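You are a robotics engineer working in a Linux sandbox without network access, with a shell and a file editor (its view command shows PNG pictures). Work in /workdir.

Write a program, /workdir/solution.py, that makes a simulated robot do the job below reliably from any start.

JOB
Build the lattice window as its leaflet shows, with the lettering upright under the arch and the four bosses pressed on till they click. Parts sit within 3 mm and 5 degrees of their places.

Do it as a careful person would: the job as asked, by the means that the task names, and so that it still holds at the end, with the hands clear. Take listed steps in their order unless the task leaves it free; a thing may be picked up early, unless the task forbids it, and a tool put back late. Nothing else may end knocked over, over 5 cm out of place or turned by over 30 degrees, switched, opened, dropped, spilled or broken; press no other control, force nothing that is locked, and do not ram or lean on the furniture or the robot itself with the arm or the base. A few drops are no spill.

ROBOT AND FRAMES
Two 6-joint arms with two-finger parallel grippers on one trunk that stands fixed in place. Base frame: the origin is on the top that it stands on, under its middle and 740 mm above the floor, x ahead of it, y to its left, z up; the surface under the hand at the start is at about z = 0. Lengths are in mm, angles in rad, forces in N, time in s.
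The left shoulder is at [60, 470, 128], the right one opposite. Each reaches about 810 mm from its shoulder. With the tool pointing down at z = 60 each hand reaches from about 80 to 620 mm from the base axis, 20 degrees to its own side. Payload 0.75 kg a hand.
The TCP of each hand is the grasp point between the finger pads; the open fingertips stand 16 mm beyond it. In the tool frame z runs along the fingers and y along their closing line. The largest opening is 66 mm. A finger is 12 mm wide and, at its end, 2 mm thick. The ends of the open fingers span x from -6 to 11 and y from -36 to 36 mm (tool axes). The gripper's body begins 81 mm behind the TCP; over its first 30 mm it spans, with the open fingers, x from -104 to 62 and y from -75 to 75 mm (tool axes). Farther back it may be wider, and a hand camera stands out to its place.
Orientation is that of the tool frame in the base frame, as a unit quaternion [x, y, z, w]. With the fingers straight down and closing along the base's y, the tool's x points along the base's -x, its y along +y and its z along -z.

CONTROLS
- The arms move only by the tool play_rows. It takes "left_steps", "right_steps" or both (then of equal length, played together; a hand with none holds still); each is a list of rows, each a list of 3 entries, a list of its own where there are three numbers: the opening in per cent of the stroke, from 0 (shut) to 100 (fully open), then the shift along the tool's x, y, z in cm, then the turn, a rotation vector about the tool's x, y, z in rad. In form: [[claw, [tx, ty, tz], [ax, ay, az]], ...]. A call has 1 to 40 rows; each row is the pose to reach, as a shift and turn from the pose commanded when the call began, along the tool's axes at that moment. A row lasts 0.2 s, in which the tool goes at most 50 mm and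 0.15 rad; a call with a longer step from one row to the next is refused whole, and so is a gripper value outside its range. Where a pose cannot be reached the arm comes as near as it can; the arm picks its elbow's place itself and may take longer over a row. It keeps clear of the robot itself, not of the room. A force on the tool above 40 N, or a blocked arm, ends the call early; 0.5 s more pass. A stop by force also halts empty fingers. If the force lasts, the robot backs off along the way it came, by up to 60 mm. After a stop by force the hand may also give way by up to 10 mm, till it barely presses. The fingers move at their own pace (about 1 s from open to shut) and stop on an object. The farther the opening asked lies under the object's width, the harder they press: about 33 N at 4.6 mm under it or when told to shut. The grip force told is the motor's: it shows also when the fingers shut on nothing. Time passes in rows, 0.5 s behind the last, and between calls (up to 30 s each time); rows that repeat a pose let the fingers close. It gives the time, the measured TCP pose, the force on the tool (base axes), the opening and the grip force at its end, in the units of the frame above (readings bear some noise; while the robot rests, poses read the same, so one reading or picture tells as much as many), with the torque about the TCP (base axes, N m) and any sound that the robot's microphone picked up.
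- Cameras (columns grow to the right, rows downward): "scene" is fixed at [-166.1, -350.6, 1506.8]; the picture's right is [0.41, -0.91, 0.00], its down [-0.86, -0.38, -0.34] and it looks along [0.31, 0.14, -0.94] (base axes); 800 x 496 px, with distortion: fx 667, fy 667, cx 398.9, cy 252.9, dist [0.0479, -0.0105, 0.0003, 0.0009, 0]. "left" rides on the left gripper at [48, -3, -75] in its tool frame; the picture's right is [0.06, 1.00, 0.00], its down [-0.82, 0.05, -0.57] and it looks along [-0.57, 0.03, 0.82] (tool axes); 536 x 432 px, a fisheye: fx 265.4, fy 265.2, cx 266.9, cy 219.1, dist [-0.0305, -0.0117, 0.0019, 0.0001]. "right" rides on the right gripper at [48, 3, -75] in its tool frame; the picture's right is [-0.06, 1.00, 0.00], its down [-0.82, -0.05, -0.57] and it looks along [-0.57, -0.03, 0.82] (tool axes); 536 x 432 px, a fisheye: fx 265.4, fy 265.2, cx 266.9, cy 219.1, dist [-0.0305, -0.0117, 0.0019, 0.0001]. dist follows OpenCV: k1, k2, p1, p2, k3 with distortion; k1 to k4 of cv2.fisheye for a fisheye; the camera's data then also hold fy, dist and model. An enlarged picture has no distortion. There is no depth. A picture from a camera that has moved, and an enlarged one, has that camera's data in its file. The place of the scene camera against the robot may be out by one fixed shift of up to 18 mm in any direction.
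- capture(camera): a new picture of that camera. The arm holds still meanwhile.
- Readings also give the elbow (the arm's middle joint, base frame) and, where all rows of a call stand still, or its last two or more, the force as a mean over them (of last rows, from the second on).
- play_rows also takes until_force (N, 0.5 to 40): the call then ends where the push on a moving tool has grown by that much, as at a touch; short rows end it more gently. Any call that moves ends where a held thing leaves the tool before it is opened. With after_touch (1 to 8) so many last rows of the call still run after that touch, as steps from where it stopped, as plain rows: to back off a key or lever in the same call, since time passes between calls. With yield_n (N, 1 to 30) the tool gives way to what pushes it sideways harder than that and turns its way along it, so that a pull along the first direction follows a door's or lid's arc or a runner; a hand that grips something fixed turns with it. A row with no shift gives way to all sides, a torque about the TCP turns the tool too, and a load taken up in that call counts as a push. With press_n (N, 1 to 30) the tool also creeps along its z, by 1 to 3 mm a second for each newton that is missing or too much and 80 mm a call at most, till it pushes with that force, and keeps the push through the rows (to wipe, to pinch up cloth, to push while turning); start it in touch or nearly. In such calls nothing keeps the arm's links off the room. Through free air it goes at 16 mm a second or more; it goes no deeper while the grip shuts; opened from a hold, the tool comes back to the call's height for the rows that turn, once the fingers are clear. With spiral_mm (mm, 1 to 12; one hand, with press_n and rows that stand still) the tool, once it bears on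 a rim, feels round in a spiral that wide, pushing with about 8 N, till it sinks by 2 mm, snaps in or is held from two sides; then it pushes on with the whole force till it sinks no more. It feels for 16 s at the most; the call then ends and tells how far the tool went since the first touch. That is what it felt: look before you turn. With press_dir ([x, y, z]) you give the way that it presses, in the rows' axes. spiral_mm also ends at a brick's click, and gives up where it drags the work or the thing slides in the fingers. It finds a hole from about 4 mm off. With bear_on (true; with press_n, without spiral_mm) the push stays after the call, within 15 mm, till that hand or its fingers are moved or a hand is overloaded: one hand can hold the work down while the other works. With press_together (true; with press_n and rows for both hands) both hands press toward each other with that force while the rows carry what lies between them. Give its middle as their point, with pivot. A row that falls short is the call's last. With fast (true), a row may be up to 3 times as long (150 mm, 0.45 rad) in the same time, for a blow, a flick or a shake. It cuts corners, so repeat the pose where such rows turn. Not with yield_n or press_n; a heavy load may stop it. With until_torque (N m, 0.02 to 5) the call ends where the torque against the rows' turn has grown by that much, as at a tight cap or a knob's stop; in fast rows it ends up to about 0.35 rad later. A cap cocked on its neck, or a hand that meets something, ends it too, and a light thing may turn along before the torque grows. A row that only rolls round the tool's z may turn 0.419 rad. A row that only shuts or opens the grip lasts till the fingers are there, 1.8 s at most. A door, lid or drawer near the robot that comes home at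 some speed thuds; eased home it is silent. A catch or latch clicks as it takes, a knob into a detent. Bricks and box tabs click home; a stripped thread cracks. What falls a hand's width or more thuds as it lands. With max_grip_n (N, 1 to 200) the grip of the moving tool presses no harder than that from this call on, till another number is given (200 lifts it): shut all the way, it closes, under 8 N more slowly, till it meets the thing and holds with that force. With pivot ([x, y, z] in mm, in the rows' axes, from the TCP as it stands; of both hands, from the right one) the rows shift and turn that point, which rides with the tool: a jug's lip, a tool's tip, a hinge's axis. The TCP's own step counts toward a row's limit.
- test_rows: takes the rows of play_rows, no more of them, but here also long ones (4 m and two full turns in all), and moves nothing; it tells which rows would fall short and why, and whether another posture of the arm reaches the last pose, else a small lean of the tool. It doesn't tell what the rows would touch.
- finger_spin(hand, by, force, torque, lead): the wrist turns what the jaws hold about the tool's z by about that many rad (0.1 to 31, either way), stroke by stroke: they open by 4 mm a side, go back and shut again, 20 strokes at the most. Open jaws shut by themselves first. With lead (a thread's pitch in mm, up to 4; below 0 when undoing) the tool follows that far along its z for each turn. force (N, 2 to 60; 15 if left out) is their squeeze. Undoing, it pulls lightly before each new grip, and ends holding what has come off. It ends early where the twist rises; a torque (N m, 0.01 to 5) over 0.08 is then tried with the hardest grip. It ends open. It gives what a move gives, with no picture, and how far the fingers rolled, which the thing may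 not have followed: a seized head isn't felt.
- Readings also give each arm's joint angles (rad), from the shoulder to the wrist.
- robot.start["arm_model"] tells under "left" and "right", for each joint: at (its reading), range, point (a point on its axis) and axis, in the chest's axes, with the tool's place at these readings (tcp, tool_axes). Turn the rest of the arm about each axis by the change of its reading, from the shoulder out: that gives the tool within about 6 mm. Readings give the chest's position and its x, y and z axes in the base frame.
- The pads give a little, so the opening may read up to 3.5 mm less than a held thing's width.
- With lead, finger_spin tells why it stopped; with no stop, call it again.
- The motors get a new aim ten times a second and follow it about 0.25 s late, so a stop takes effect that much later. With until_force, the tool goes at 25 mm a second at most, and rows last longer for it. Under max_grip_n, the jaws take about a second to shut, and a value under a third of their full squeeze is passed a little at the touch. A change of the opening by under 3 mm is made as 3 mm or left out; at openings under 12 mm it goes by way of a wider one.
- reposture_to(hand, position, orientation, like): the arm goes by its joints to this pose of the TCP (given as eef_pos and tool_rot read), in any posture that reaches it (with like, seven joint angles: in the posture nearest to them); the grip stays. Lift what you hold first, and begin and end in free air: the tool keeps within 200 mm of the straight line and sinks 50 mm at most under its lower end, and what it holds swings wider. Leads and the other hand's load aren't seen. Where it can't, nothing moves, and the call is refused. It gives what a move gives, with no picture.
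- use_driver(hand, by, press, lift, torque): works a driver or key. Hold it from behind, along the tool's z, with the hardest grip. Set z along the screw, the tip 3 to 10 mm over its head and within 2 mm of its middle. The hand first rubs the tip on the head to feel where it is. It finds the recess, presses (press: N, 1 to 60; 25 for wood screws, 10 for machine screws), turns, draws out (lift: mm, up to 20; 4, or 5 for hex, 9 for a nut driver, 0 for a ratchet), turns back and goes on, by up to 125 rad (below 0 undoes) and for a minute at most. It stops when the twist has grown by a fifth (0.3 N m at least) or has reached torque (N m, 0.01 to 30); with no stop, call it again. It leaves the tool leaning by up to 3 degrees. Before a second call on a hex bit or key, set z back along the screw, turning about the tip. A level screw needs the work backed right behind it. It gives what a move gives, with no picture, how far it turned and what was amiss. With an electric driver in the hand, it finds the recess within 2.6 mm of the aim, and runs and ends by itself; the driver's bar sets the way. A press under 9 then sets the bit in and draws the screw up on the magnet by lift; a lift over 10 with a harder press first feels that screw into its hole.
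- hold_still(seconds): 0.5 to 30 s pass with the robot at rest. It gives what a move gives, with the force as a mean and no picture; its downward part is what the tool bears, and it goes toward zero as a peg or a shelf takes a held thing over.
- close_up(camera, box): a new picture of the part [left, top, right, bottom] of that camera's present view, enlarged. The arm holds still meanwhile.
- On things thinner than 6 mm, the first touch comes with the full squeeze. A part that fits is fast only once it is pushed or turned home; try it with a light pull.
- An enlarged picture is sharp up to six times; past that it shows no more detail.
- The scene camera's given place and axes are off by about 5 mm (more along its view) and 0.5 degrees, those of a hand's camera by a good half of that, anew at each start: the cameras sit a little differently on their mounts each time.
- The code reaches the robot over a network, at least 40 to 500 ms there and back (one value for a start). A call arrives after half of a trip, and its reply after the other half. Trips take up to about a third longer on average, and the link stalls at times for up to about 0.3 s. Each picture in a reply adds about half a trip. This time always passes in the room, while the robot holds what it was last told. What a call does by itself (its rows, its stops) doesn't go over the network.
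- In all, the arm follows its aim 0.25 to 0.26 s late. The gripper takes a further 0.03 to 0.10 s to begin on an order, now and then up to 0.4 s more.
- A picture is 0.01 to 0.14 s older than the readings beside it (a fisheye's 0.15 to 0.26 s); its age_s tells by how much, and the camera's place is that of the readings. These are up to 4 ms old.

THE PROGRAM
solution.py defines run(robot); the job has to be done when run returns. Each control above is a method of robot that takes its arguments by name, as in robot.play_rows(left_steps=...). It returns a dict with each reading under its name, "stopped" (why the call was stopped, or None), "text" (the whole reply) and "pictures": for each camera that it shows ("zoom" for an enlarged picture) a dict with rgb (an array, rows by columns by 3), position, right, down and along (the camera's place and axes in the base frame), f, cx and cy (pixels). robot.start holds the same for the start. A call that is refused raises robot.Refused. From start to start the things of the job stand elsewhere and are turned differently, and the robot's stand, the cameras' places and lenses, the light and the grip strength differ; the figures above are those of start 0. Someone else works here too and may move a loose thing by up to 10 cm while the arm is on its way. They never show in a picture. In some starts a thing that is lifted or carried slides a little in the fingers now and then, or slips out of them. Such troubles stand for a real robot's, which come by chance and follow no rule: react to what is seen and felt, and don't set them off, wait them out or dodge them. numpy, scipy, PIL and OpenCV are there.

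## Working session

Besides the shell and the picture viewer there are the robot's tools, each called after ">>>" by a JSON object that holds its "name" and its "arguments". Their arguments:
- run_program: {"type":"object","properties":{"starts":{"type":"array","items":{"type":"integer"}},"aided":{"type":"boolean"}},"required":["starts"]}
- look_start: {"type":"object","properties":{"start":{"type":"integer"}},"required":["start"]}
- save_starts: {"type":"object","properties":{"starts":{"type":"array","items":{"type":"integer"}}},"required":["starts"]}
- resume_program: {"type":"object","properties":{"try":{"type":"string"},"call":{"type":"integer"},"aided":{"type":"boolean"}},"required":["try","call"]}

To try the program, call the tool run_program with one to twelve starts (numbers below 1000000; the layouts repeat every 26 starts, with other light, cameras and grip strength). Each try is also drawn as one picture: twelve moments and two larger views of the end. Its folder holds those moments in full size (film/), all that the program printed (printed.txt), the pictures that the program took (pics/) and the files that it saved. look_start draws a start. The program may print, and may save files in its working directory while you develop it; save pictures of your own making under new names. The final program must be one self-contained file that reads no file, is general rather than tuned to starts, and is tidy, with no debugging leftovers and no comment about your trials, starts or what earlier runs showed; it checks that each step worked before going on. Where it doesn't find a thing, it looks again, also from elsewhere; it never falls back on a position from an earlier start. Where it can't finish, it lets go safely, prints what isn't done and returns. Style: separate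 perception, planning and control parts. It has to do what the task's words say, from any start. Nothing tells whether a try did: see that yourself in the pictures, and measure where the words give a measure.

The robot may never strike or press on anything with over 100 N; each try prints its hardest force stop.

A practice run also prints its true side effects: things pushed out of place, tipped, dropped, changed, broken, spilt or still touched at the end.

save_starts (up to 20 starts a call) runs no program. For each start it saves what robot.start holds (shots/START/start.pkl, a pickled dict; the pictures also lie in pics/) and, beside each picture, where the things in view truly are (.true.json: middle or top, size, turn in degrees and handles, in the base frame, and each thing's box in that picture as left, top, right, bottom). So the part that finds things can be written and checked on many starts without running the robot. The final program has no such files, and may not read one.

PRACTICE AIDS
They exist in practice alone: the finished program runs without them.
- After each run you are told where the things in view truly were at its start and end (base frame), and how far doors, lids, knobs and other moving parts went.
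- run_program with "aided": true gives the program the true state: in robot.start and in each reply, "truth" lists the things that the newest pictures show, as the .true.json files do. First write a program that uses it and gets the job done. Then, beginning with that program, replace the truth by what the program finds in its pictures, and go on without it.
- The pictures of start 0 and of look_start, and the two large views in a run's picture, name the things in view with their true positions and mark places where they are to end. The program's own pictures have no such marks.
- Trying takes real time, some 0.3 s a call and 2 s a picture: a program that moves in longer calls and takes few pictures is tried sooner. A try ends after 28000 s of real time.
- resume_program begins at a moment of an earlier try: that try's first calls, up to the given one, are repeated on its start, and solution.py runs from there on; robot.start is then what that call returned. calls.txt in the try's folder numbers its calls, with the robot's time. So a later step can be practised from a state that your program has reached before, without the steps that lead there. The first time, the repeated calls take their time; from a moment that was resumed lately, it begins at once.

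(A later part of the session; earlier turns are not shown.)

```bash
cd /workdir && cat src/a_base.py src/b_kit.py src/c_vision.py
```

```text
"""Builds the lattice window: three long bars, four flowered bars, two jambs, sill, lintel, four bosses.

The arms are soft and their readings are millimetres off, while the joints of the kit leave under
a millimetre of play. So every part is steered by the hand camera, which measures the held part
and the frame in the same picture.

Parts of this file: geometry, the kit, perception, planning, control, the job.
Lengths are in mm, angles in rad; a pose is a 4 x 4 matrix.
"""
import itertools
from contextlib import suppress
from dataclasses import dataclass, replace
from functools import cached_property

import cv2
import numpy as np
from scipy import ndimage
from scipy.optimize import linear_sum_assignment
from scipy.spatial.transform import Rotation

# ======================================================================================
# Geometry
# ======================================================================================

SIDES = ("left", "right")
UP = np.array([0.0, 0.0, 1.0])
TIP = np.array([3.0, 0.0, 16.0])


def rot(vector):
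    return cv2.Rodrigues(np.array(vector, float))[0]


def rotvec(matrix):
    return Rotation.from_matrix(matrix).as_rotvec()


def pose(place=(0, 0, 0), axes=None):
    T = np.eye(4)
    T[:3, 3] = place
    if axes is not None:
        T[:3, :3] = axes
    return T


def flat(x, y, z=0.0, yaw=0.0):
    return pose((x, y, z), rot((0, 0, yaw)))


def inv(T):
    return pose(-T[:3, :3].T @ T[:3, 3], T[:3, :3].T)


def apply(T, points):
    return np.asarray(points) @ T[:3, :3].T + T[:3, 3]


def shifted(T, by):
    return pose(T[:3, 3] + by, T[:3, :3])


def motion(twist):
    """The pose made of a shift (first three) and a rotation vector (last three)."""
    return pose(twist[:3], rot(twist[3:]))


def twist_of(T):
    return np.r_[T[:3, 3], rotvec(T[:3, :3])]


def yaw_of(T):
    return np.arctan2(T[1, 0], T[0, 0])


def level(T, z=0.0):
    return flat(T[0, 3], T[1, 3], z, yaw_of(T))


def wrap(angle, period=2 * np.pi):
    return (angle + period / 2) % period - period / 2


def norm(vectors):
    return np.linalg.norm(vectors, axis=-1)


def unit(vectors):
    return vectors / np.maximum(norm(vectors), 1e-9)[..., None]


def angle_between(a, b):
    return np.arccos(np.clip(unit(a) @ unit(b), -1, 1))


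def read_pose(reply, side):
    return pose(reply[side + "_eef_pos"], Rotation.from_quat(reply[side + "_tool_rot"]).as_matrix())


def hand_pose(tip, heading=0.0, lean=0.0):
    """The tool pointing down with its fingertips at tip; it faces heading and leans back from that."""
    axes = rot((0, 0, heading)) @ rot((0, np.pi - lean, 0))
    return pose(tip - axes @ TIP, axes)


def heading_of(tool):
    return np.arctan2(-tool[0, 1], tool[1, 1])


# ======================================================================================
# The kit: shapes of the parts (origin in the middle of the underside, x along the part)
# ======================================================================================

PINE, RED, WALNUT = (200, 148, 80), (160, 50, 50), (110, 72, 62)
BLUE, GOLD, BRASS = (65, 72, 125), (240, 190, 110), (145, 90, 20)
PAPER, TABLE, DARK = (235, 230, 200), (170, 128, 90), (45, 22, 18)

HEIGHT, LAP, NOTCH = 16.0, 7.8, 13.6
ROWS, COLUMNS = (-38.0, 0.0, 38.0), (-57.0, -19.0, 19.0, 57.0)
PIN_X, PIN_Y = 103.0, 84.0
PANE_TOP, FRAME_TOP, PIN_TOP = 6.0, 22.0, 47.0
PINS = list(itertools.product((-PIN_X, PIN_X), (-PIN_Y, PIN_Y)))
LABEL, LETTERING = (42.0, 9.0), "WITH THANKS"
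UNKNOWN = (np.nan,) * 3


class Shape:
    """A solid made of boxes, with sample points on every edge that a picture can show.

    Its hull is a few coarser boxes to keep clear of.
    """

    SPACING = 2.0

    def __init__(self, boxes, colour):
        self.boxes = np.array(boxes, float).reshape(-1, 3, 2)
        self.colours = np.tile(np.array(colour, float), (len(self.boxes), 1))
        self.points, self.tangents, self.steps = np.zeros((3, 0, 3))
        self.posts = []
        self.low, self.high = self.boxes[:, :, 0].min(0), self.boxes[:, :, 1].max(0)
        self.hull = self.boxes

    def add_samples(self, points, tangents, step):
        """step is the colour on the edge's left, seen from above, less that on its right."""
        self.points = np.vstack([self.points, points])
        self.tangents = np.vstack([self.tangents, np.broadcast_to(unit(tangents), points.shape)])
        self.steps = np.vstack([self.steps, np.broadcast_to(step, points.shape)])

    def keep_samples(self, chosen):
        self.points, self.tangents, self.steps = self.points[chosen], self.tangents[chosen], self.steps[chosen]

    def add_line(self, a, b, step=UNKNOWN):
        a, b = np.array(a, float), np.array(b, float)
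        length = norm(b - a) - 2
        count = max(1, round(length / self.SPACING))
        along = 1 + (np.arange(count) + 0.5) * length / count
        self.add_samples(a + along[:, None] * unit(b - a), b - a, step)

    def add_ring(self, centre, radii, count, step=UNKNOWN, arc=(0, 2 * np.pi)):
        turn = arc[0] + (np.arange(count) + 0.5) * (arc[1] - arc[0]) / count
        scale = np.r_[np.broadcast_to(radii, 2), 0]
        self.add_samples(centre + scale * np.c_[np.cos(turn), np.sin(turn), turn],
                         scale * np.c_[-np.sin(turn), np.cos(turn), turn], step)

    def add_patch(self, corners, z, step):
        for a, b in zip(corners, corners[1:] + corners[:1]):
            self.add_line((*a, z), (*b, z), step)

    def add_box(self, box, colour):
        """A box that hides what is behind it, but has no edges of its own."""
        self.boxes = np.vstack([self.boxes, np.reshape(box, (1, 3, 2))])
        self.colours = np.vstack([self.colours, colour])
        self.low, self.high = self.boxes[:, :, 0].min(0), self.boxes[:, :, 1].max(0)

    def with_box_edges(self):
        """Samples the outer edges of the union of the boxes."""
        cuts = [np.unique(self.boxes[:, k].round(4)) for k in range(3)]
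        cells = np.stack(np.meshgrid(*[(c[1:] + c[:-1]) / 2 for c in cuts], indexing="ij"), -1)[..., None, :]
        full = np.pad(((cells > self.boxes[:, :, 0]) & (cells < self.boxes[:, :, 1])).all(-1).any(-1), 1)
        for axis in range(3):
            order = [axis, (axis + 1) % 3, (axis + 2) % 3]
            grid = full.transpose(order).astype(int)
            edge = grid[:, :-1, :-1] + grid[:, 1:, :-1] + grid[:, :-1, 1:] + grid[:, 1:, 1:] == 1
            for j, k in np.argwhere(edge.any(0)):
                for ends in np.flatnonzero(np.diff(edge[:, j, k])).reshape(-1, 2):
                    line = np.zeros((2, 3))
                    line[:, order] = [(cuts[axis][i], cuts[order[1]][j], cuts[order[2]][k]) for i in ends]
                    self.add_line(*line)
        self.hull = np.array([np.c_[self.low, self.high]])
        return self

    @cached_property
    def inner_points(self):
        """Points that are spread through the solid."""
        (body, T), = self.bodies(np.eye(4))
        points = np.random.default_rng(0).uniform(body.low + 2, body.high - 2, (120, 1, 3))
        inside = ((points > body.boxes[:, :, 0]) & (points < body.boxes[:, :, 1])).all(-1).any(-1)
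        return apply(T, points[inside, 0])

    def edges(self, eye):
        """Points, tangents, colour steps and weights, with the outlines of round posts as seen from eye."""
        points, tangents, steps = [self.points], [self.tangents], [self.steps]
        for x, y, radius, foot, top in self.posts:
            bearing = np.arctan2(eye[1] - y, eye[0] - x)
            spread = np.arccos(min(1.0, radius / max(np.hypot(eye[0] - x, eye[1] - y), 1e-6)))
            z = np.arange(foot + 1, top, 1.5)
            for turn in (bearing - spread, bearing + spread):
                points.append((x + radius * np.cos(turn), y + radius * np.sin(turn), 0) + z[:, None] * UP)
                tangents.append(np.tile(UP, (len(z), 1)))
                steps.append(np.zeros((len(z), 3)))
        points = np.vstack(points)
        return points, np.vstack(tangents), np.vstack(steps), np.ones(len(points))

    def bodies(self, T):
        return [(self, T)]


def placed_edges(shape, T, eye):
    points, tangents, steps, weights = shape.edges(apply(inv(T), eye))
    return apply(T, points), tangents @ T[:3, :3].T, steps, weights


class Tipped(Shape):
    """A shape that lies on the table turned about its x, the way that brings its underside round to +y."""

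    def __init__(self, shape, angle):
        turn = rot((angle, 0, 0))
        corners = np.array([corner for box in shape.boxes for corner in itertools.product(*box)]) @ turn.T
        low, high = corners.min(0), corners.max(0)
        shift = -np.array([0, (low[1] + high[1]) / 2, low[2]])
        super().__init__(np.c_[low + shift, high + shift], shape.colours[0])
        self.upright, self.angle, self.place = shape, angle, pose(shift, turn)

    def edges(self, eye):
        return placed_edges(self.upright, self.place, eye)

    def bodies(self, T):
        return [(self.upright, T @ self.place)]


class Assembly:
    """The frame with the parts that are in it. These have some play, so their edges count for less."""

    def __init__(self, frame):
        self.members = [(frame, np.eye(4))]

    def edges(self, eye):
        pieces = []
        for k, (shape, T) in enumerate(self.members):
            *columns, weights = placed_edges(shape, T, eye)
            pieces.append([column[::2] for column in (*columns, 0.3 * weights)] if k else (*columns, weights))
        return [np.concatenate(column) for column in zip(*pieces)]

    def bodies(self, T):
        return [(shape, T @ place) for shape, place in self.members]


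def spans(half, centres, gap=NOTCH):
    """What is left of [-half, half] when gaps are cut at the centres."""
    ends = [-half] + [c + s * gap / 2 for c in centres for s in (-1, 1)] + [half]
    return list(zip(ends[::2], ends[1::2]))


def rectangle(x, y):
    return [(x, y), (-x, y), (-x, -y), (x, -y)]


def frame_shape():
    boxes, rails = [], []
    for s in (-1, 1):
        side, end = sorted((s * 89, s * 117)), sorted((s * 70, s * 98))
        rails += [(*side, -98, 98, 0, FRAME_TOP), (-117, 117, *end, 0, FRAME_TOP)]
        boxes += [(*sorted((s * 101.9, s * 117)), -98, 98, 0, FRAME_TOP), (*side, -98, 98, 0, PANE_TOP),
                  (-117, 117, *sorted((s * 82.9, s * 98)), 0, FRAME_TOP), (-117, 117, *end, 0, PANE_TOP)]
        boxes += [(*side, *span, 0, FRAME_TOP) for span in spans(98, ROWS)]
        boxes += [(*span, *end, 0, FRAME_TOP) for span in spans(117, COLUMNS)]
    shape = Shape(boxes, WALNUT).with_box_edges()
    shape.keep_samples(shape.points[:, 2] > 15)
    shape.add_box((-89, 89, -70, 70, 0, PANE_TOP), BLUE)
    shape.add_patch(rectangle(89, 70), PANE_TOP, (-30, 5, 60))
    for x, y in PINS:
        shape.posts.append((x, y, 2.9, FRAME_TOP, PIN_TOP - 4))
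        shape.add_box((x - 2, x + 2, y - 2, y + 2, 0, PIN_TOP), BRASS)
    shape.hull = np.vstack([np.reshape(rails, (4, 3, 2)), shape.boxes[-5:]])
    return shape


def long_shape():
    teeth = [(*span, -5.85, 5.85, 0, HEIGHT) for span in spans(101, COLUMNS)]
    return Shape([(-101, 101, -5.85, 5.85, 0, LAP)] + teeth, PINE).with_box_edges()


def flowered_shape():
    teeth = [(*span, -5.85, 5.85, 0, HEIGHT) for span in spans(82, ROWS)]
    shape = Shape([(-82, 82, -5.85, 5.85, HEIGHT - LAP, HEIGHT)] + teeth, PINE).with_box_edges()
    for x in ROWS:
        shape.add_ring((x, 0, HEIGHT), 1.25, 6, np.subtract(GOLD, RED))
        for turn in np.pi / 4 + np.arange(4) * np.pi / 2:
            shape.add_ring((x + 2.85 * np.cos(turn), 2.85 * np.sin(turn), HEIGHT), 1.7, 3,
                           np.subtract(RED, PINE), (turn - 1.5, turn + 1.5))
    return shape


def paint_band(shape, start, end, diamonds):
    """The gold lines and diamonds on top of a red part."""
    step = np.subtract(GOLD, RED)
    for y in (-8.55, 8.55):
        shape.add_line((start, y - 0.7, HEIGHT), (end, y - 0.7, HEIGHT), step)
        shape.add_line((end, y + 0.7, HEIGHT), (start, y + 0.7, HEIGHT), step)
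    pitch = (end - start) / diamonds
    for x in start + (np.arange(diamonds) + 0.5) * pitch:
        shape.add_patch([(x + 0.456 * pitch, 0), (x, 6.8), (x - 0.456 * pitch, 0), (x, -6.8)], HEIGHT, step)
        shape.add_ring((x, 0, HEIGHT), 2.06, 8, step)


def bore_holes(shape, x, z):
    for centre in ((-x, 0, z), (x, 0, z)):
        shape.add_ring(centre, 3.8, 16, np.subtract(DARK, RED))


def jamb_shape():
    shape = Shape([(-97, 97, -12.85, 12.85, 0, LAP), (-70, 70, -12.85, 12.85, 0, HEIGHT)], RED).with_box_edges()
    paint_band(shape, -66, 66, 7)
    bore_holes(shape, PIN_Y, LAP)
    return shape


def rail_shape(half):
    feet = [(*span, -12.85, 12.85, 0, HEIGHT) for span in spans(half, (-PIN_X, PIN_X), 27.7)]
    shape = Shape([(-half, half, -12.85, 12.85, HEIGHT - LAP, HEIGHT)] + feet, RED).with_box_edges()
    bore_holes(shape, PIN_X, HEIGHT)
    return shape


def sill_shape():
    shape = rail_shape(132)
    shape.add_patch(rectangle(*LABEL), HEIGHT, np.subtract(PAPER, RED))
    paint_band(shape, -86, -46, 2)
    paint_band(shape, 46, 86, 2)
    return shape


def lintel_shape():
    shape = rail_shape(148)
    shape.keep_samples((shape.points[:, 1] < 12) | (abs(shape.points[:, 0]) > 56))
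    for band in ((-143.3, -123.3, 1), (-86.2, 86.2, 9), (123.3, 143.3, 1)):
        paint_band(shape, *band)
    shape.add_ring((0, 13, 15), (54.6, 24.5), 40, np.subtract(RED, TABLE), (0, np.pi))
    for half, top in ((48, 24), (35, 31), (14, 36.4)):
        shape.add_box((-half, half, 12, top, 0, 15), RED)
    shape.hull = np.vstack([shape.hull, shape.boxes[-3:] + [(-7, 7), (0, 1), (0, 1)]])
    return shape


def boss_shape(fallen=False):
    radius, shoulder = 10.95, 9.0
    corners = (radius - 0.1) * np.array([(np.cos(a), np.sin(a)) for a in np.radians((15, 30, 45, 60, 75))])
    shape = Shape([(-x, x, -y, y, 0, shoulder) for x, y in corners] + [(-4, 4, -4, 4, 0, HEIGHT)], BRASS)
    shape.add_ring((0, 0, 0.2), radius, 48, (0, 0, 0) if fallen else np.subtract(BRASS, TABLE))
    shape.add_ring((0, 0, 0), 3.95, 24, (0, 0, 0))
    shape.add_ring((0, 0, shoulder), radius, 48, (0, 0, 0))
    shape.posts.append((0, 0, radius, 0, shoulder))
    return shape


FRAME = frame_shape()
SHAPES = {"long bar": long_shape(), "flowered bar": flowered_shape(), "jamb": jamb_shape(),
          "sill": sill_shape(), "lintel": lintel_shape(), "boss": boss_shape()}

KINDS_BY_COLOUR = {RED: ("jamb", "sill", "lintel"), BRASS: ("boss",), PINE: ("long bar", "flowered bar")}

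# The shapes of a part upright, on its side and upside down. A boss then leans on its dome and its rim.
POSTURES = {kind: [shape, Tipped(shape, np.pi / 2), Tipped(shape, np.pi)] for kind, shape in SHAPES.items()}
POSTURES["boss"][1:] = [Tipped(boss_shape(fallen=True), angle) for angle in (np.pi / 2, 2.68)]

# The leaflet's steps in their order: the seats of each kind of part, in the frame's axes.
SEATS = {"long bar": [flat(0, y, PANE_TOP) for y in ROWS],
         "flowered bar": [flat(x, 0, PANE_TOP, np.pi / 2) for x in COLUMNS],
         "jamb": [flat(x, 0, FRAME_TOP, np.pi / 2) for x in (-PIN_X, PIN_X)],
         "sill": [flat(0, -PIN_Y, FRAME_TOP)],
         "lintel": [flat(0, PIN_Y, FRAME_TOP)],
         "boss": [flat(x, y, FRAME_TOP + HEIGHT) for x, y in PINS]}

# How far above its seat a part first meets the rim of its slot or the tip of its pin.
ENTRY = {"long bar": 16, "flowered bar": 16, "jamb": 25, "sill": 17, "lintel": 17, "boss": 9}


# ======================================================================================
# Perception
# ======================================================================================

# Stretches colours away from that of the table, from which pine differs in hue more than in brightness.
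BRIGHTNESS = np.outer(TABLE, TABLE) / np.dot(TABLE, TABLE)
STRETCH = 2.5 * np.eye(3) - 1.5 * BRIGHTNESS

# The inner outline of a finger in the tool's axes, with y counted from its pad.
FINGER_OUTLINE = np.array([(33, 40, -62), (27, 29, -47), (23.5, 14.8, -40), (7.8, 0.5, 16.5), (-1.7, 0, 16.5),
                           (-20, 3, -57), (-20, 3, -90)])


def tones_of(rgb):
    """How red, how yellow and how light colours are. The first two don't change with the light's strength."""
    red, green, blue = np.moveaxis(np.log(np.add(rgb, 4)), -1, 0)
    return np.stack([red - green, green - blue, np.log(np.sum(rgb, -1) + 10)], -1)


def goldenness(tones):
    """Above zero for pine and more so for brass. Shadows are yellow too, but they are just as red."""
    return tones[..., 1] - 0.7 * np.maximum(tones[..., 0], 0)


class Picture:
    """An image with its lens model and the pose of its camera."""

    def __init__(self, data):
        self.rgb = np.ascontiguousarray(data["rgb"], np.float32)
        self.smooth = cv2.GaussianBlur(cv2.transform(self.rgb, STRETCH), (0, 0), 0.6)
        self.size = np.array(self.rgb.shape[1::-1])
        self.focal = np.array([data["f"], data.get("fy") or data["f"]], float)
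        self.centre = np.array([data["cx"], data["cy"]], float)
        self.model = data.get("model")
        self.dist = data.get("dist")
        axes = np.array([data["right"], data["down"], data["along"]], float).T
        self.pose = pose(data["position"], Rotation.from_matrix(axes).as_matrix())
        self.usable = np.zeros(self.rgb.shape[:2], np.uint8)
        self.usable[3:-3, 3:-3] = 1
        if self.model == "fisheye":
            rows, columns = np.indices(self.usable.shape)
            self.usable[np.hypot(columns - self.centre[0], rows - self.centre[1]) > 0.49 * self.size[0]] = 0

    @cached_property
    def tones(self):
        """How much redder, yellower and lighter than the bare table each pixel is."""
        tones = tones_of(cv2.GaussianBlur(self.rgb, (0, 0), 0.8)) - tones_of(TABLE).astype(np.float32)
        wood = (self.usable > 0) & (abs(tones) < (0.17, 0.17, 0.8)).all(-1)
        return tones - np.median(tones[wood], axis=0) if wood.mean() > 0.02 else tones

    def project(self, points):
        """Pixels of points that are given in the camera's frame."""
        xy, z = points[..., :2], points[..., 2]
        if self.model == "fisheye":
            radius = np.maximum(norm(xy), 1e-9)
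            angle = np.arctan2(radius, z)
            square = np.minimum(angle, 1.4) ** 2
            k = self.dist
            scale = angle * (1 + square * (k[0] + square * (k[1] + square * (k[2] + square * k[3])))) / radius
        else:
            scale = 1 / np.maximum(z, 1e-3)
            if self.model:
                square = np.minimum(norm(xy) * scale, 1.5) ** 2
                scale = scale * (1 + square * (self.dist[0] + square * self.dist[1]))
        return xy * scale[..., None] * self.focal + self.centre

    def pixels(self, points):
        """Pixels of points that are given in the base frame."""
        return self.project(apply(inv(self.pose), points))

    def mask_fingers(self, tool, opening):
        outline = np.vstack([np.linspace(a, b, 12) for a, b in zip(FINGER_OUTLINE, FINGER_OUTLINE[1:])])
        for side in (-1, 1):
            line = np.clip(self.pixels(apply(tool, (outline + (0, opening / 2, 0)) * (1, side, 1))), -2e4, 2e4)
            corners = np.vstack([line, line[[-1, 0]] + (side * 3000, 0)]).astype(np.int32)
            cv2.fillPoly(self.usable, [corners], 0)
            cv2.polylines(self.usable, [corners], True, 0, round(self.focal[0] / 30))

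    def shows(self, pixels):
        column, row = np.moveaxis(np.clip(np.rint(pixels), 0, self.size - 1).astype(int), -1, 0)
        return self.usable[row, column] > 0

    def sample(self, pixels, image=None):
        image = self.smooth if image is None else image
        return cv2.remap(image, pixels.astype(np.float32), None, cv2.INTER_LINEAR, borderMode=cv2.BORDER_REPLICATE)


def cast(eye, targets, bodies):
    """Follows rays from eye through targets to the first of the (shape, pose) bodies.

    Gives the share of the way to the target at which each ray ends, and the colour to be expected there.
    """
    reach = np.full(len(targets), np.inf)
    colour = np.tile(np.array(TABLE, float), (len(targets), 1))
    for shape, T in bodies:
        start = apply(inv(T), eye)
        way = (targets - eye) @ T[:3, :3]
        slope = 1 / np.where(abs(way) < 1e-9, 1e-9, way)
        a, b = (shape.low - start) * slope, (shape.high - start) * slope
        rays = np.flatnonzero(np.minimum(a, b).max(1) < np.maximum(a, b).min(1))
        if not len(rays):
            continue
        a, b = ((shape.boxes[:, :, k] - start) * slope[rays, None] for k in (0, 1))
        entries = np.minimum(a, b)
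        entry = entries.max(2)
        entry[(entry > np.maximum(a, b).min(2)) | (entry < 0)] = np.inf
        box, each = entry.argmin(1), np.arange(len(rays))
        nearer = entry[each, box] < reach[rays]
        light = 0.55 + 0.45 * abs(T[2, entries[each, box].argmax(1)])
        reach[rays[nearer]] = entry[each, box][nearer]
        colour[rays[nearer]] = (shape.colours[box] * light[:, None])[nearer]
    return reach, colour


class EdgeProbe:
    """How strong an edge the picture shows along short lines across a body's visible edges."""

    STEP = 0.5

    def __init__(self, picture, shape, T, others, reach):
        self.picture, self.reach = picture, reach
        eye = picture.pose[:3, 3]
        points, tangents, steps, weights = shape.edges(apply(inv(T), eye))
        self.index = np.flatnonzero(picture.shows(picture.pixels(apply(T, points))))
        bodies = shape.bodies(T) + list(others)
        spots = apply(T, points[self.index])
        self.index = self.index[(1 - cast(eye, spots, bodies)[0]) * norm(spots - eye) < 0.6]
        self.points = points[self.index]
        self.count = len(self.index)
        if not self.count:
            return
        spots, tangents, steps = apply(T, self.points), tangents[self.index] @ T[:3, :3].T, steps[self.index]
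        self.origin = picture.pixels(spots)
        along = unit(picture.pixels(spots + 0.1 * tangents) - self.origin)
        self.across = np.c_[along[:, 1], -along[:, 0]]

        pixel = unit(np.cross(tangents, spots - eye)) * norm(spots - eye)[:, None] / picture.focal[0]
        beside = (spots + np.array([0.3, -0.3, 2.5, -2.5])[:, None, None] * pixel).reshape(-1, 3)
        left, right, far_left, far_right = cast(eye, beside, bodies)[1].reshape(4, -1, 3)
        crowded = np.isnan(steps[:, 0]) & (norm(left - far_left) + norm(right - far_right) > 5)
        steps = np.where(np.isnan(steps), left - right, steps) @ (STRETCH - 0.7 * BRIGHTNESS)
        self.weight = np.where(crowded, 0.15, 1.0) * weights[self.index]

        self.offsets = np.arange(-reach - self.STEP, reach + 1.5 * self.STEP, self.STEP)
        lines = self.origin[:, None] + self.offsets[:, None] * self.across[:, None]
        colours = sum(picture.sample(lines + k * along[:, None]) for k in (-1, 0, 1)) / 3
        slope = (colours[:, 2:] - colours[:, :-2]) / (2 * self.STEP)
        self.offsets = self.offsets[1:-1]
        agreement = (unit(slope) * unit(steps)[:, None]).sum(-1)
        self.strength = norm(slope) * np.where(norm(steps)[:, None] > 30, np.clip(3 * agreement + 0.3, 0, 1), 1)
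        self.strength *= picture.shows(lines[:, 1:-1])
        faint = 3.5 + 0.02 * norm(colours).mean(1, keepdims=True)
        inner = self.strength[:, 1:-1]
        self.rows, columns = np.nonzero((inner > self.strength[:, :-2]) & (inner >= self.strength[:, 2:])
                                        & (inner > 0.5 * faint))
        before, peak, after = (self.strength[self.rows, columns + k] for k in range(3))
        self.peaks = self.offsets[columns + 1] + self.STEP * (before - after) / (2 * (before - 2 * peak + after))
        self.merit = peak ** 2 / (peak ** 2 + (1.5 * faint[self.rows, 0]) ** 2)

    def travel(self, T):
        """How far each edge point lies across its line when the body has the pose T."""
        return ((self.picture.pixels(apply(T, self.points)) - self.origin) * self.across).sum(1)

    def jacobian(self, T):
        here = self.travel(T)
        sizes = np.array([0.05] * 3 + [5e-4] * 3)
        return np.array([(self.travel(T @ motion(step)) - here) for step in np.diag(sizes)]).T / sizes

    def support(self, blur):
        """For each line and each offset along it, the merit of an edge within about blur pixels."""
        table = np.zeros((self.count, len(self.offsets)), np.float32)
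        if len(self.rows):
            bumps = self.merit[:, None] * np.exp(-0.5 * ((self.offsets - self.peaks[:, None]) / blur) ** 2)
            first = np.flatnonzero(np.diff(self.rows, prepend=-1))
            table[self.rows[first]] = np.maximum.reduceat(bumps, first)
        table[:, [0, -1]] = 0
        return table * np.sqrt(self.weight)[:, None]

    def match(self, travel, blur):
        """For each line, the way from travel to the edge nearby, and how far to trust that."""
        miss = self.peaks - travel[self.rows]
        pull = self.merit * np.exp(-0.5 * (miss / blur) ** 2)
        total = np.bincount(self.rows, pull ** 2, self.count) + 1e-9
        return np.bincount(self.rows, pull ** 2 * miss, self.count) / total, np.minimum(np.sqrt(total), 1)


class Fit:
    """A body's pose, the share of its edges that were found, and what the edges tell of the pose."""

    def __init__(self, T, score=0.0, count=0, information=None):
        self.pose, self.score, self.count = T, score, count
        self.information = np.zeros((6, 6)) if information is None else information


TRIALS = np.random.default_rng(0).standard_normal((1500, 12))


def fit_pose(pictures, shape, guess, spread, others=(), reaches=(10, 5, 4)):
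    """Moves a shape onto its edges in the pictures.

    The columns of spread are the twists, in the shape's own axes, by which guess may be off.
    """
    spread = np.diag(spread) if np.ndim(spread) == 1 else spread
    size = spread.shape[1]
    state, fit = np.zeros(size), Fit(guess)
    for reach in reaches:
        T = guess @ motion(spread @ state)
        probes = [p for p in (EdgeProbe(picture, shape, T, others, reach) for picture in pictures) if p.count]
        if sum(p.count for p in probes) < 8:
            return Fit(guess)
        slopes = np.vstack([p.jacobian(T) for p in probes])
        J = slopes @ spread
        weight = np.concatenate([p.weight for p in probes])
        splits = np.cumsum([p.count for p in probes])[:-1]
        change = np.zeros(size)
        if reach > 6:
            change = search_edges(probes, J, state, reach)
        for blur in (2.5, 2.0, 1.5, 1.2, 1.0, 1.0) if reach > 4 else (1.2, 1.0, 0.8, 0.8):
            matches = [p.match(part, blur) for p, part in zip(probes, np.split(J @ change, splits))]
            miss, trust = np.concatenate(matches, axis=1)
            weighted = J.T * trust * weight / blur ** 2
            change += np.linalg.solve(weighted @ J + np.eye(size), weighted @ miss - state - change)
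        state = state + change
        fit = Fit(guess @ motion(spread @ state), trust @ weight / weight.sum(), weight.sum(),
                  slopes.T * trust * weight @ slopes)
    return fit


def fit_along(pictures, shape, guess, spread, others, reaches, shifts):
    """The best of the fits that begin at these shifts along a part, where its long edges tell nothing."""
    return first_unless_beaten([fit_pose(pictures, shape, guess @ flat(x, 0), spread, others, reaches) for x in shifts])


def first_unless_beaten(fits, margin=0.02):
    return max(fits, key=lambda fit: fit.score + (margin if fit is fits[0] else 0))


def search_edges(probes, J, state, reach):
    """Tries many changes of a pose at once, in ever smaller clouds, for the one that meets most edges."""
    change = np.zeros(J.shape[1])
    lines = np.arange(0, len(J), 1 + len(J) // 400)
    for scale, blur in ((1.0, reach / 4), (0.4, reach / 7), (0.15, 1.2)):
        table = np.vstack([p.support(blur) for p in probes])
        trials = np.vstack([change, change + scale * TRIALS[:, :len(change)]])
        columns = np.rint((trials @ J[lines].T + reach) / EdgeProbe.STEP).astype(int)
        merit = table[lines, np.clip(columns, 0, table.shape[1] - 1)].mean(1)
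        change = trials[np.argmax(merit - 0.003 * ((trials + state) ** 2).sum(1))]
    return change
```

```bash
cd /workdir && cat src/d_scene.py
```

```text
class Plan:
    """A level grid over a part of the table, on which pictures are laid out as seen from above."""

    CELL = 2.0

    def __init__(self, low, high, z):
        x, y = np.meshgrid(*[np.arange(a, b, self.CELL) for a, b in zip(low, high)], indexing="ij")
        self.points = np.stack([x, y, np.full_like(x, z)], -1)

    def view(self, picture):
        """The tones of each cell, and whether the picture shows it."""
        pixels = picture.pixels(self.points)
        return picture.sample(pixels, picture.tones), picture.shows(pixels)

    def blobs(self, mask, least, most=np.inf, bridges=False):
        """The cells of each patch whose area lies between these bounds, the largest patch first."""
        labels = ndimage.label(mask | bridges)[0] * mask
        areas = np.bincount(labels.ravel()) * self.CELL ** 2
        return [self.points[labels == k] for k in np.argsort(-areas) if k and least <= areas[k] <= most]


def find_frame(picture, slack=1.0):
    """The frame's pose, found by its blue pane, with its y pointing away from the robot; or None."""
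    plan = Plan((0, -600), (700, 600), (PANE_TOP + FRAME_TOP) / 2)
    tones, shown = plan.view(picture)
    spread = slack * np.array([8, 8, 8, 0.02, 0.02, 0.04])
    for warmth in (-0.72, -0.57, -0.92, -0.42):
        blue = ndimage.binary_opening(shown & (tones[..., :2].sum(-1) < warmth), iterations=3)
        for blob in plan.blobs(blue, 8e3, 4e4):
            corners = cv2.boxPoints(cv2.minAreaRect(blob[:, :2].astype(np.float32)))
            x, y = max(np.diff(corners[:3], axis=0), key=norm)
            guess = flat(*corners.mean(0), 0, np.arctan2(y, x) % np.pi - np.pi)
            fit = fit_pose([picture], FRAME, guess, spread, (), (30, 15, 8, 4))
            note('find_frame', warmth, fit.score, fit.pose[:3, 3])  #D
            if fit.score > 0.42:
                return level(fit.pose)
    return None


class Mosaic:
    """The table from above, pieced together from pictures: how much redder, yellower and lighter than bare wood."""

    def __init__(self, pictures, left_out):
        eyes = np.array([picture.pose[:3, 3] for picture in pictures])
        self.plan = Plan(eyes.min(0)[:2] - 350, eyes.max(0)[:2] + 350, HEIGHT - 2)
        screens = [(Shape(shape.hull + (-2, 2), DARK), T) for shape, T in left_out]
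        sums, total = np.zeros(self.plan.points.shape), np.zeros(self.plan.points.shape[:2])
        for picture, eye in zip(pictures, eyes):
            tones, shown = self.plan.view(picture)
            steepness = unit(eye - self.plan.points)[..., 2]
            shown &= steepness > 0.55
            shown[shown] = cast(eye, self.plan.points[shown], screens)[0] > 1
            # What is grey is mostly the robot or the leaflet, and may hide what another picture shows.
            weight = shown * steepness ** 6 * np.where(tones[..., :2].sum(-1) < -0.25, 0.02, 1)
            sums += weight[..., None] * tones
            total += weight
        self.seen, self.tones = total > 0, sums / np.maximum(total, 1e-9)[..., None]
        self.red, self.yellow, self.light = np.moveaxis(self.tones, -1, 0)

    def table_outline(self, near, earlier):
        """The outline of the stretch of wood round this point, together with what was seen of it earlier."""
        wood = ndimage.binary_opening(self.seen & (abs(self.red) < 0.08) & (abs(self.yellow) < 0.1), iterations=3)
        cells = max(self.plan.blobs(wood, 2e4) or [self.plan.points[self.seen]],
                    key=lambda blob: (norm(blob - near) < 300).sum())
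        return Outline(np.vstack([cells, earlier.corners]) if earlier else cells)

    def leaflet(self, outline):
        """The leaflet as a body that leans back from the foot of the largest pale patch on the table; or None."""
        pale = ndimage.binary_closing((self.red + self.yellow < -0.25) & (self.light > -0.1), iterations=4)
        for blob in self.plan.blobs(pale & (outline.depth(self.plan.points) > 20), 8e3):
            foot, length = longest_run(blob[np.unique(blob[:, 1], return_index=True)[1]], 10, gap=200)
            if length > 200:
                steps = [(0.45 * z - 10, 190, -length / 2 - 5, length / 2 + 5, z, z + 25) for z in range(0, 275, 25)]
                return Shape(steps, PAPER), flat(*foot[:2, 3], 0, yaw_of(foot) - np.pi / 2)
        return None

    def patches(self, colour, outline):
        """The patches on the table that have the colour of a part. What wasn't seen doesn't cut them in two."""
        gold = goldenness(self.tones)
        if colour == RED:
            mask = ndimage.binary_opening(ndimage.binary_closing(self.red > 0.35, iterations=4), iterations=3)
        elif colour == BRASS:
            mask = ndimage.gaussian_filter(np.maximum(gold, 0), 2) > 0.2
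        else:
            gold = ndimage.gaussian_filter(np.clip(gold, -0.01, 0.08), 0.8)
            mask = (gold - ndimage.grey_opening(np.minimum(gold, 0.02), 15) > 0.038) & (gold > 0.033)
            mask &= ndimage.gaussian_filter(self.red, 3) < 0.3
            mask = ndimage.binary_opening(ndimage.binary_closing(mask, np.ones((5, 5))), np.ones((3, 3)))
        mask &= outline.depth(self.plan.points) > 0
        bridges = ndimage.binary_dilation(mask, iterations=8, mask=ndimage.binary_dilation(~self.seen, iterations=2))
        return self.plan.blobs(mask, Survey.LEAST_AREA[colour], bridges=bridges)


class Survey:
    """Tells by their edges which parts lie in patches of their colour."""

    LEAST_AREA = {RED: 1300, BRASS: 150, PINE: 700}
    WIDTH = {RED: 26, BRASS: 24, PINE: 16}

    def __init__(self, pictures, fixtures, known, ground):
        """The known parts aren't sought again. The ground lists sets of bodies that a fallen part may lie on."""
        self.pictures, self.fixtures, self.known, self.ground = pictures, fixtures, list(known), ground

    def parts(self, patch, colour, kinds):
        width = self.WIDTH[colour]
        for _ in range(5):
            for part in self.known:
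                patch = patch[~beside(patch, level(part.pose), part.shape.low - 5, part.shape.high + 5)]
            if len(patch) * Plan.CELL ** 2 < self.LEAST_AREA[colour]:
                return
            run, length = longest_run(patch, width, gap=40)
            best = self.identify(kinds, run, length)
            note('  blob', best.kind, best.quarters, best.score, best.pose[:3, 3], length)  #D
            if best.score > Part.FAIR_SCORE:
                self.known.append(best)
                yield best
            else:
                patch = patch[~beside(patch, run, (-length / 2, -width), (length / 2, width))]

    def identify(self, kinds, run, length):
        """The new part that fits best on a strip with this pose and length."""
        def merit(part):
            too_short = 2 * part.shape.high[0] < length - 18
            return part.score - 0.08 * too_short - 0.02 * bool(part.quarters) - 0.02 * part.perched

        def best_of(trials):
            fits = [part for part in map(self.examine, trials) if not any(map(part.is_at, self.known))]
            return max(fits + [best], key=merit)

        best = Part(kinds[0], run)
        best = best_of(way for kind in kinds for T in placings(kind, run, length) for way in self.ways(kind, T))
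        if best.score > Part.LEAST_SCORE and best.kind != "boss":
            line = best.pose @ flat((inv(best.pose) @ run)[0, 3], 0)
            best = best_of(way for kind in kinds for T in placings(kind, line, length, 11) for way in self.ways(kind, T))
        return best_of([best])

    def ways(self, kind, T):
        """The ways in which a part that shows at T may lie: after a fall, on any side and on top of other things."""
        if self.ground is None:
            yield Part(kind, level(T))
            return
        eye = self.best_pictures(Part(kind, T))[-1].pose[:3, 3]
        slant = (eye - T[:3, 3]) * (1, 1, 0) / (eye[2] - T[2, 3] - HEIGHT)
        for quarters, shape in enumerate(POSTURES[kind]):
            count = (1, 8, 8)[quarters] if kind == "boss" else (1, 2, 1)[quarters]
            for turn in range(count):
                rests = []
                for bodies in self.ground:
                    rest = T
                    for _ in range(2):
                        spot = shifted(level(T), slant * (rest - T)[2, 3]) @ flat(0, 0, 0, 2 * np.pi * turn / count)
                        rest = come_to_rest(shape, spot, bodies)
                    if not any(abs(rest - other)[2, 3] < 3 for other in rests):
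                        rests.append(rest)
                        yield Part(kind, rest, quarters)

    def best_pictures(self, part):
        def quality(picture):
            rays = picture.pose[:3, 3] - points
            return (picture.shows(picture.pixels(points)) * unit(rays)[:, 2] ** 2 / np.maximum(norm(rays), 210)).sum()

        points = part.footprint()
        return sorted(self.pictures, key=quality)[-2:]

    def examine(self, guess):
        """Fits a part to the two pictures that show its place best.

        Its score is lowered by what neither shows, by a wrong colour, and where the two differ.
        """
        spread = guess.spread(3.5, 0.25 if guess.kind == "boss" else 0.02)
        fits, shown, tones = [], [], []
        for picture in self.best_pictures(guess):
            eye = picture.pose[:3, 3]
            reaches = (max(round(10 * picture.focal[0] / norm(eye - guess.pose[:3, 3])), 10), 7, 4)
            fit = fit_pose([picture], guess.shape, guess.pose, spread, self.fixtures, reaches)
            if guess.kind == "boss" and guess.quarters == 2:
                fit.score += 0.06 if shows_plain_ring(picture, fit.pose @ guess.shape.place) else -0.1
            points = apply(fit.pose, guess.shape.inner_points)
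            pixels = picture.pixels(points)
            fits.append(fit)
            shown.append(picture.shows(pixels) & (cast(eye, points, self.fixtures)[0] > 1))
            tones.append(picture.sample(pixels[None], picture.tones)[0, shown[-1]])
        score = np.average([fit.score for fit in fits], weights=[fit.count + 1e-6 for fit in fits])
        score *= min(1, 0.15 + np.any(shown, axis=0).mean()) * min(1, 0.4 + share_in_colour(guess.kind, np.vstack(tones)))
        discord = np.clip(norm((fits[0].pose - fits[-1].pose)[:2, 3]) - 4, 0, 8) / 80
        return replace(guess, pose=settle(fits[-1].pose), score=score - discord)


def share_in_colour(kind, tones):
    """The share of these tones that suit a part of this kind."""
    if kind in KINDS_BY_COLOUR[RED]:
        suits = tones[:, 0] > 0.15
    else:
        suits = goldenness(tones) > (0.15 if kind == "boss" else 0.02)
    return suits.sum() / max(len(suits), 1)


def score_of(finding):
    return finding.score


class Outline:
    """The smallest rectangle round points on the table."""

    def __init__(self, points):
        middle, size, degrees = cv2.minAreaRect(points[:, :2].astype(np.float32))
        self.pose, self.half = flat(*middle, 0, np.radians(degrees)), np.array(size) / 2
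        self.corners = apply(self.pose, [(x, y, 0) for x, y in rectangle(*self.half)])

    def depth(self, points):
        return (self.half - abs(apply(inv(self.pose), points)[..., :2])).min(-1)


def beside(points, T, low, high):
    """Which points lie, seen from above, within these bounds in the axes of T."""
    local = apply(inv(T), points)[:, :2]
    return ((local >= low[:2]) & (local <= high[:2])).all(1)


def longest_run(points, width, gap):
    """The straight strip of this width that holds the most points: its pose and its length."""
    best, most = None, 0
    for yaw in np.radians(np.arange(180)):
        local = points @ rot(yaw * UP)
        across = np.sort(local[:, 1])
        counts = np.searchsorted(across, across + width) - np.arange(len(across))
        inside = local[abs(local[:, 1] - across[counts.argmax()] - width / 2) <= width / 2 + 1e-6]
        merit = len(inside) * (1 - inside[:, 1].var() / width ** 2)
        if merit > most:
            best, most = (yaw, inside[np.argsort(inside[:, 0])]), merit
    yaw, inside = best
    run = max(np.split(inside, np.flatnonzero(np.diff(inside[:, 0]) > gap) + 1), key=len)
    return flat(0, 0, 0, yaw) @ flat(run[[0, -1], 0].mean(), run[:, 1].mean()), run[-1, 0] - run[0, 0]


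def placings(kind, run, length, step=np.inf):
    """The poses in which a part may lie on a strip: in its middle, at either end, and at these steps between."""
    spare = abs(length / 2 - SHAPES[kind].high[0])
    if np.isfinite(step):
        shifts = step * np.arange(-(count := 1 + min(spare, 60) // step), count + 1)
    else:
        shifts = (0,) if spare < 4 else (0, -spare, spare)
    return [run @ flat(x, 0, 0, turn) for x in shifts for turn in ((0, np.pi) if kind == "lintel" else (0,))]


def come_to_rest(shape, T, bodies):
    """The pose in which a part lies on these bodies, or on the table, if it is let down at the level pose T."""
    points, eye = underside_points(shape) * (1, 0.5, 0), T[:3, 3] + 1e5 * UP
    heights = eye[2] * np.maximum(1 - cast(eye, apply(T, points), bodies)[0], 0)
    slopes = np.arange(-40, 41) / 100
    middles = (heights - slopes[:, None] * points[:, 0]).max(1)
    return T @ pose(middles.min() * UP, rot((0, -slopes[middles.argmin()], 0)))


def settle(T):
    """A part that is seen close to the table lies flat on it."""
    return level(T) if T[2, 3] < 4 else T


def shows_plain_ring(picture, boss):
    """Whether there is an even face round the hole of a boss with this pose, unlike the glints on its top."""
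    ring = np.array([[(radius * np.cos(a), radius * np.sin(a), 0) for a in np.arange(25) / 4] for radius in (6, 9)])
    return np.log(picture.sample(picture.pixels(apply(boss, ring)), picture.rgb)[..., 1] + 10).std() < 0.18


def lettering_sense(picture, sill):
    """Above zero if the lettering on a sill with this pose reads along its x, below zero if against it."""
    def strip(ink):
        x, y, width, height = cv2.boundingRect((ink > 0.45 * ink.max()).astype(np.uint8))
        ink = cv2.resize(ink[y:y + height + 1, x:x + width + 1], (200, 24), interpolation=cv2.INTER_AREA)
        return cv2.GaussianBlur(np.pad(ink, ((3, 3), (10, 10))), (0, 0), 1.5)

    def likeness(ink):
        return np.mean([cv2.matchTemplate(ink[:, x - 7:x + 32], model[1:-1, x:x + 25], cv2.TM_CCOEFF_NORMED).max()
                        for x in range(10, 190, 12)])

    page = cv2.putText(np.zeros((120, 700), np.uint8), LETTERING, (20, 80), cv2.FONT_HERSHEY_TRIPLEX, 2, 255, 3)
    model = strip(page.astype(np.float32))
    x, y = np.meshgrid(np.arange(2 - LABEL[0], LABEL[0] - 2, 0.2), np.arange(LABEL[1] - 2, 2 - LABEL[1], -0.2))
    grey = picture.sample(picture.pixels(apply(sill, np.dstack([x, y, np.full_like(x, HEIGHT)]))), picture.rgb[..., 1])
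    seen = strip(1 - grey / (1 + ndimage.grey_closing(grey, 25)))
    return likeness(seen) - likeness(seen[::-1, ::-1].copy())


@dataclass(eq=False)
class Part:
    """A loose part, by how many quarter turns it is tipped over, and the share of its edges that showed."""
    kind: str
    pose: np.ndarray
    quarters: int = 0
    score: float = 0.0

    LEAST_SCORE, FAIR_SCORE = 0.45, 0.52

    @property
    def shape(self):
        return POSTURES[self.kind][self.quarters]

    @property
    def perched(self):
        return self.pose[2, 3] > 0.5

    def footprint(self):
        return apply(self.pose, underside_points(self.shape))

    def is_at(self, other):
        """Whether the two are one and the same, but for a shift along it."""
        offset = inv(other.pose) @ self.pose
        if "boss" in (self.kind, other.kind):
            return norm(offset[:3, 3]) < 13
        return abs(offset[0, 0]) > 0.98 and (abs(offset[:3, 3]) < (80, 8, 11)).all()

    def shifts(self, by):
        """Shifts along it that are worth a try. The notches of a bar look much the same one pitch further on."""
        return (0, -by, by) + ((ROWS[0], ROWS[-1]) if "bar" in self.kind and by > 10 else ())

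    def spread(self, slack, turn):
        """How far its pose may be off, if its place on the table and its heading are known this well."""
        if self.perched:
            return [slack, slack, 2.5, 0.05, 0.02, turn]
        return [slack, slack, np.clip(slack / 3, 1.2, 2), 0.004, 0.004, turn]


class Bench:
    """What is known of the things on the table."""

    TRUNK, TRUNK_FOOT = Shape([(-30, 30, -30, 30, 0, 1000)], DARK), Shape([(-48, 48, -48, 48, 0, 40)], DARK)
    ARM_BASE = Shape([(-55, 55, -55, 55, 0, 160)], DARK)
    ARM_FOOT = Shape([(-100, 100, -50, 50, 0, 15), (-50, 50, -100, 100, 0, 15), (-75, 75, -75, 75, 0, 15)], DARK)
    BRACKETS = Shape([(x - 16, x + 16, y - 16, y + 16, 0, 8) for x, y in rectangle(114, 95)], PINE)

    def __init__(self, shoulders):
        self.shoulders = shoulders
        self.trunk_offset = -np.mean(shoulders, axis=0)
        self.frame = self.outline = self.leaflet = None
        self.assembly = Assembly(FRAME)
        self.loose = []
        self.empty = {kind: list(range(len(seats))) for kind, seats in SEATS.items()}

    def robot_bodies(self, trunk, arm):
        middle = np.mean(self.shoulders, axis=0) + self.trunk_offset
        return [(trunk, flat(*middle[:2]))] + [(arm, flat(x, y)) for x, y, _ in self.shoulders]

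    def tall(self):
        """What stands in the way of a hand that travels over the parts."""
        return self.robot_bodies(self.TRUNK, self.ARM_BASE) + ([self.leaflet] if self.leaflet else [])

    def work(self):
        return self.assembly.bodies(self.frame)

    def surroundings(self):
        return self.tall() + self.robot_bodies(self.TRUNK_FOOT, self.ARM_FOOT) + [(self.BRACKETS, self.frame)]

    def fixtures(self):
        return self.surroundings() + self.work()

    def bodies(self, but=None):
        return self.fixtures() + [(part.shape, part.pose) for part in self.loose if part is not but]

    def stock(self, kind):
        return [part for part in self.loose if part.kind == kind]

    def lacks(self, kinds):
        """Whether fewer parts of one of these kinds are known than there are seats to fill."""
        return any(len(self.stock(kind)) < len(self.empty[kind]) for kind in kinds)

    def take_stock(self, pictures, after_mishap):
        """Seeks the parts that are lacking, and gives those found. After a mishap they may lie on the window."""
        if self.leaflet is None:
            mosaic = Mosaic(pictures, self.fixtures())
            self.outline = mosaic.table_outline(self.frame[:3, 3], self.outline)
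            self.leaflet = mosaic.leaflet(self.outline)
        low = [body for body in self.bodies() if body[0].high[2] <= PIN_TOP]
        ground = [[], self.work(), low] if after_mishap else None
        before = len(self.loose)
        for colour, kinds in KINDS_BY_COLOUR.items():
            if not self.lacks(kinds):
                continue
            seated = [Part(kind, T) for shape, T in self.work() for kind in kinds if shape is SHAPES[kind]]
            known = seated + [part for part in self.loose if part.kind in kinds or not after_mishap]
            window = [(part.shape, part.pose) for part in seated] if after_mishap else self.work()
            patches = Mosaic(pictures, self.surroundings() + window).patches(colour, self.outline)
            survey, wanted = Survey(pictures, self.fixtures(), known, ground), [k for k in kinds if self.empty[k]]
            found = [part for patch in patches for part in survey.parts(patch, colour, wanted)]
            for part in sorted(found, key=score_of, reverse=True):
                if self.lacks([part.kind]):
                    self.loose.append(part)
        return self.loose[before:]
```

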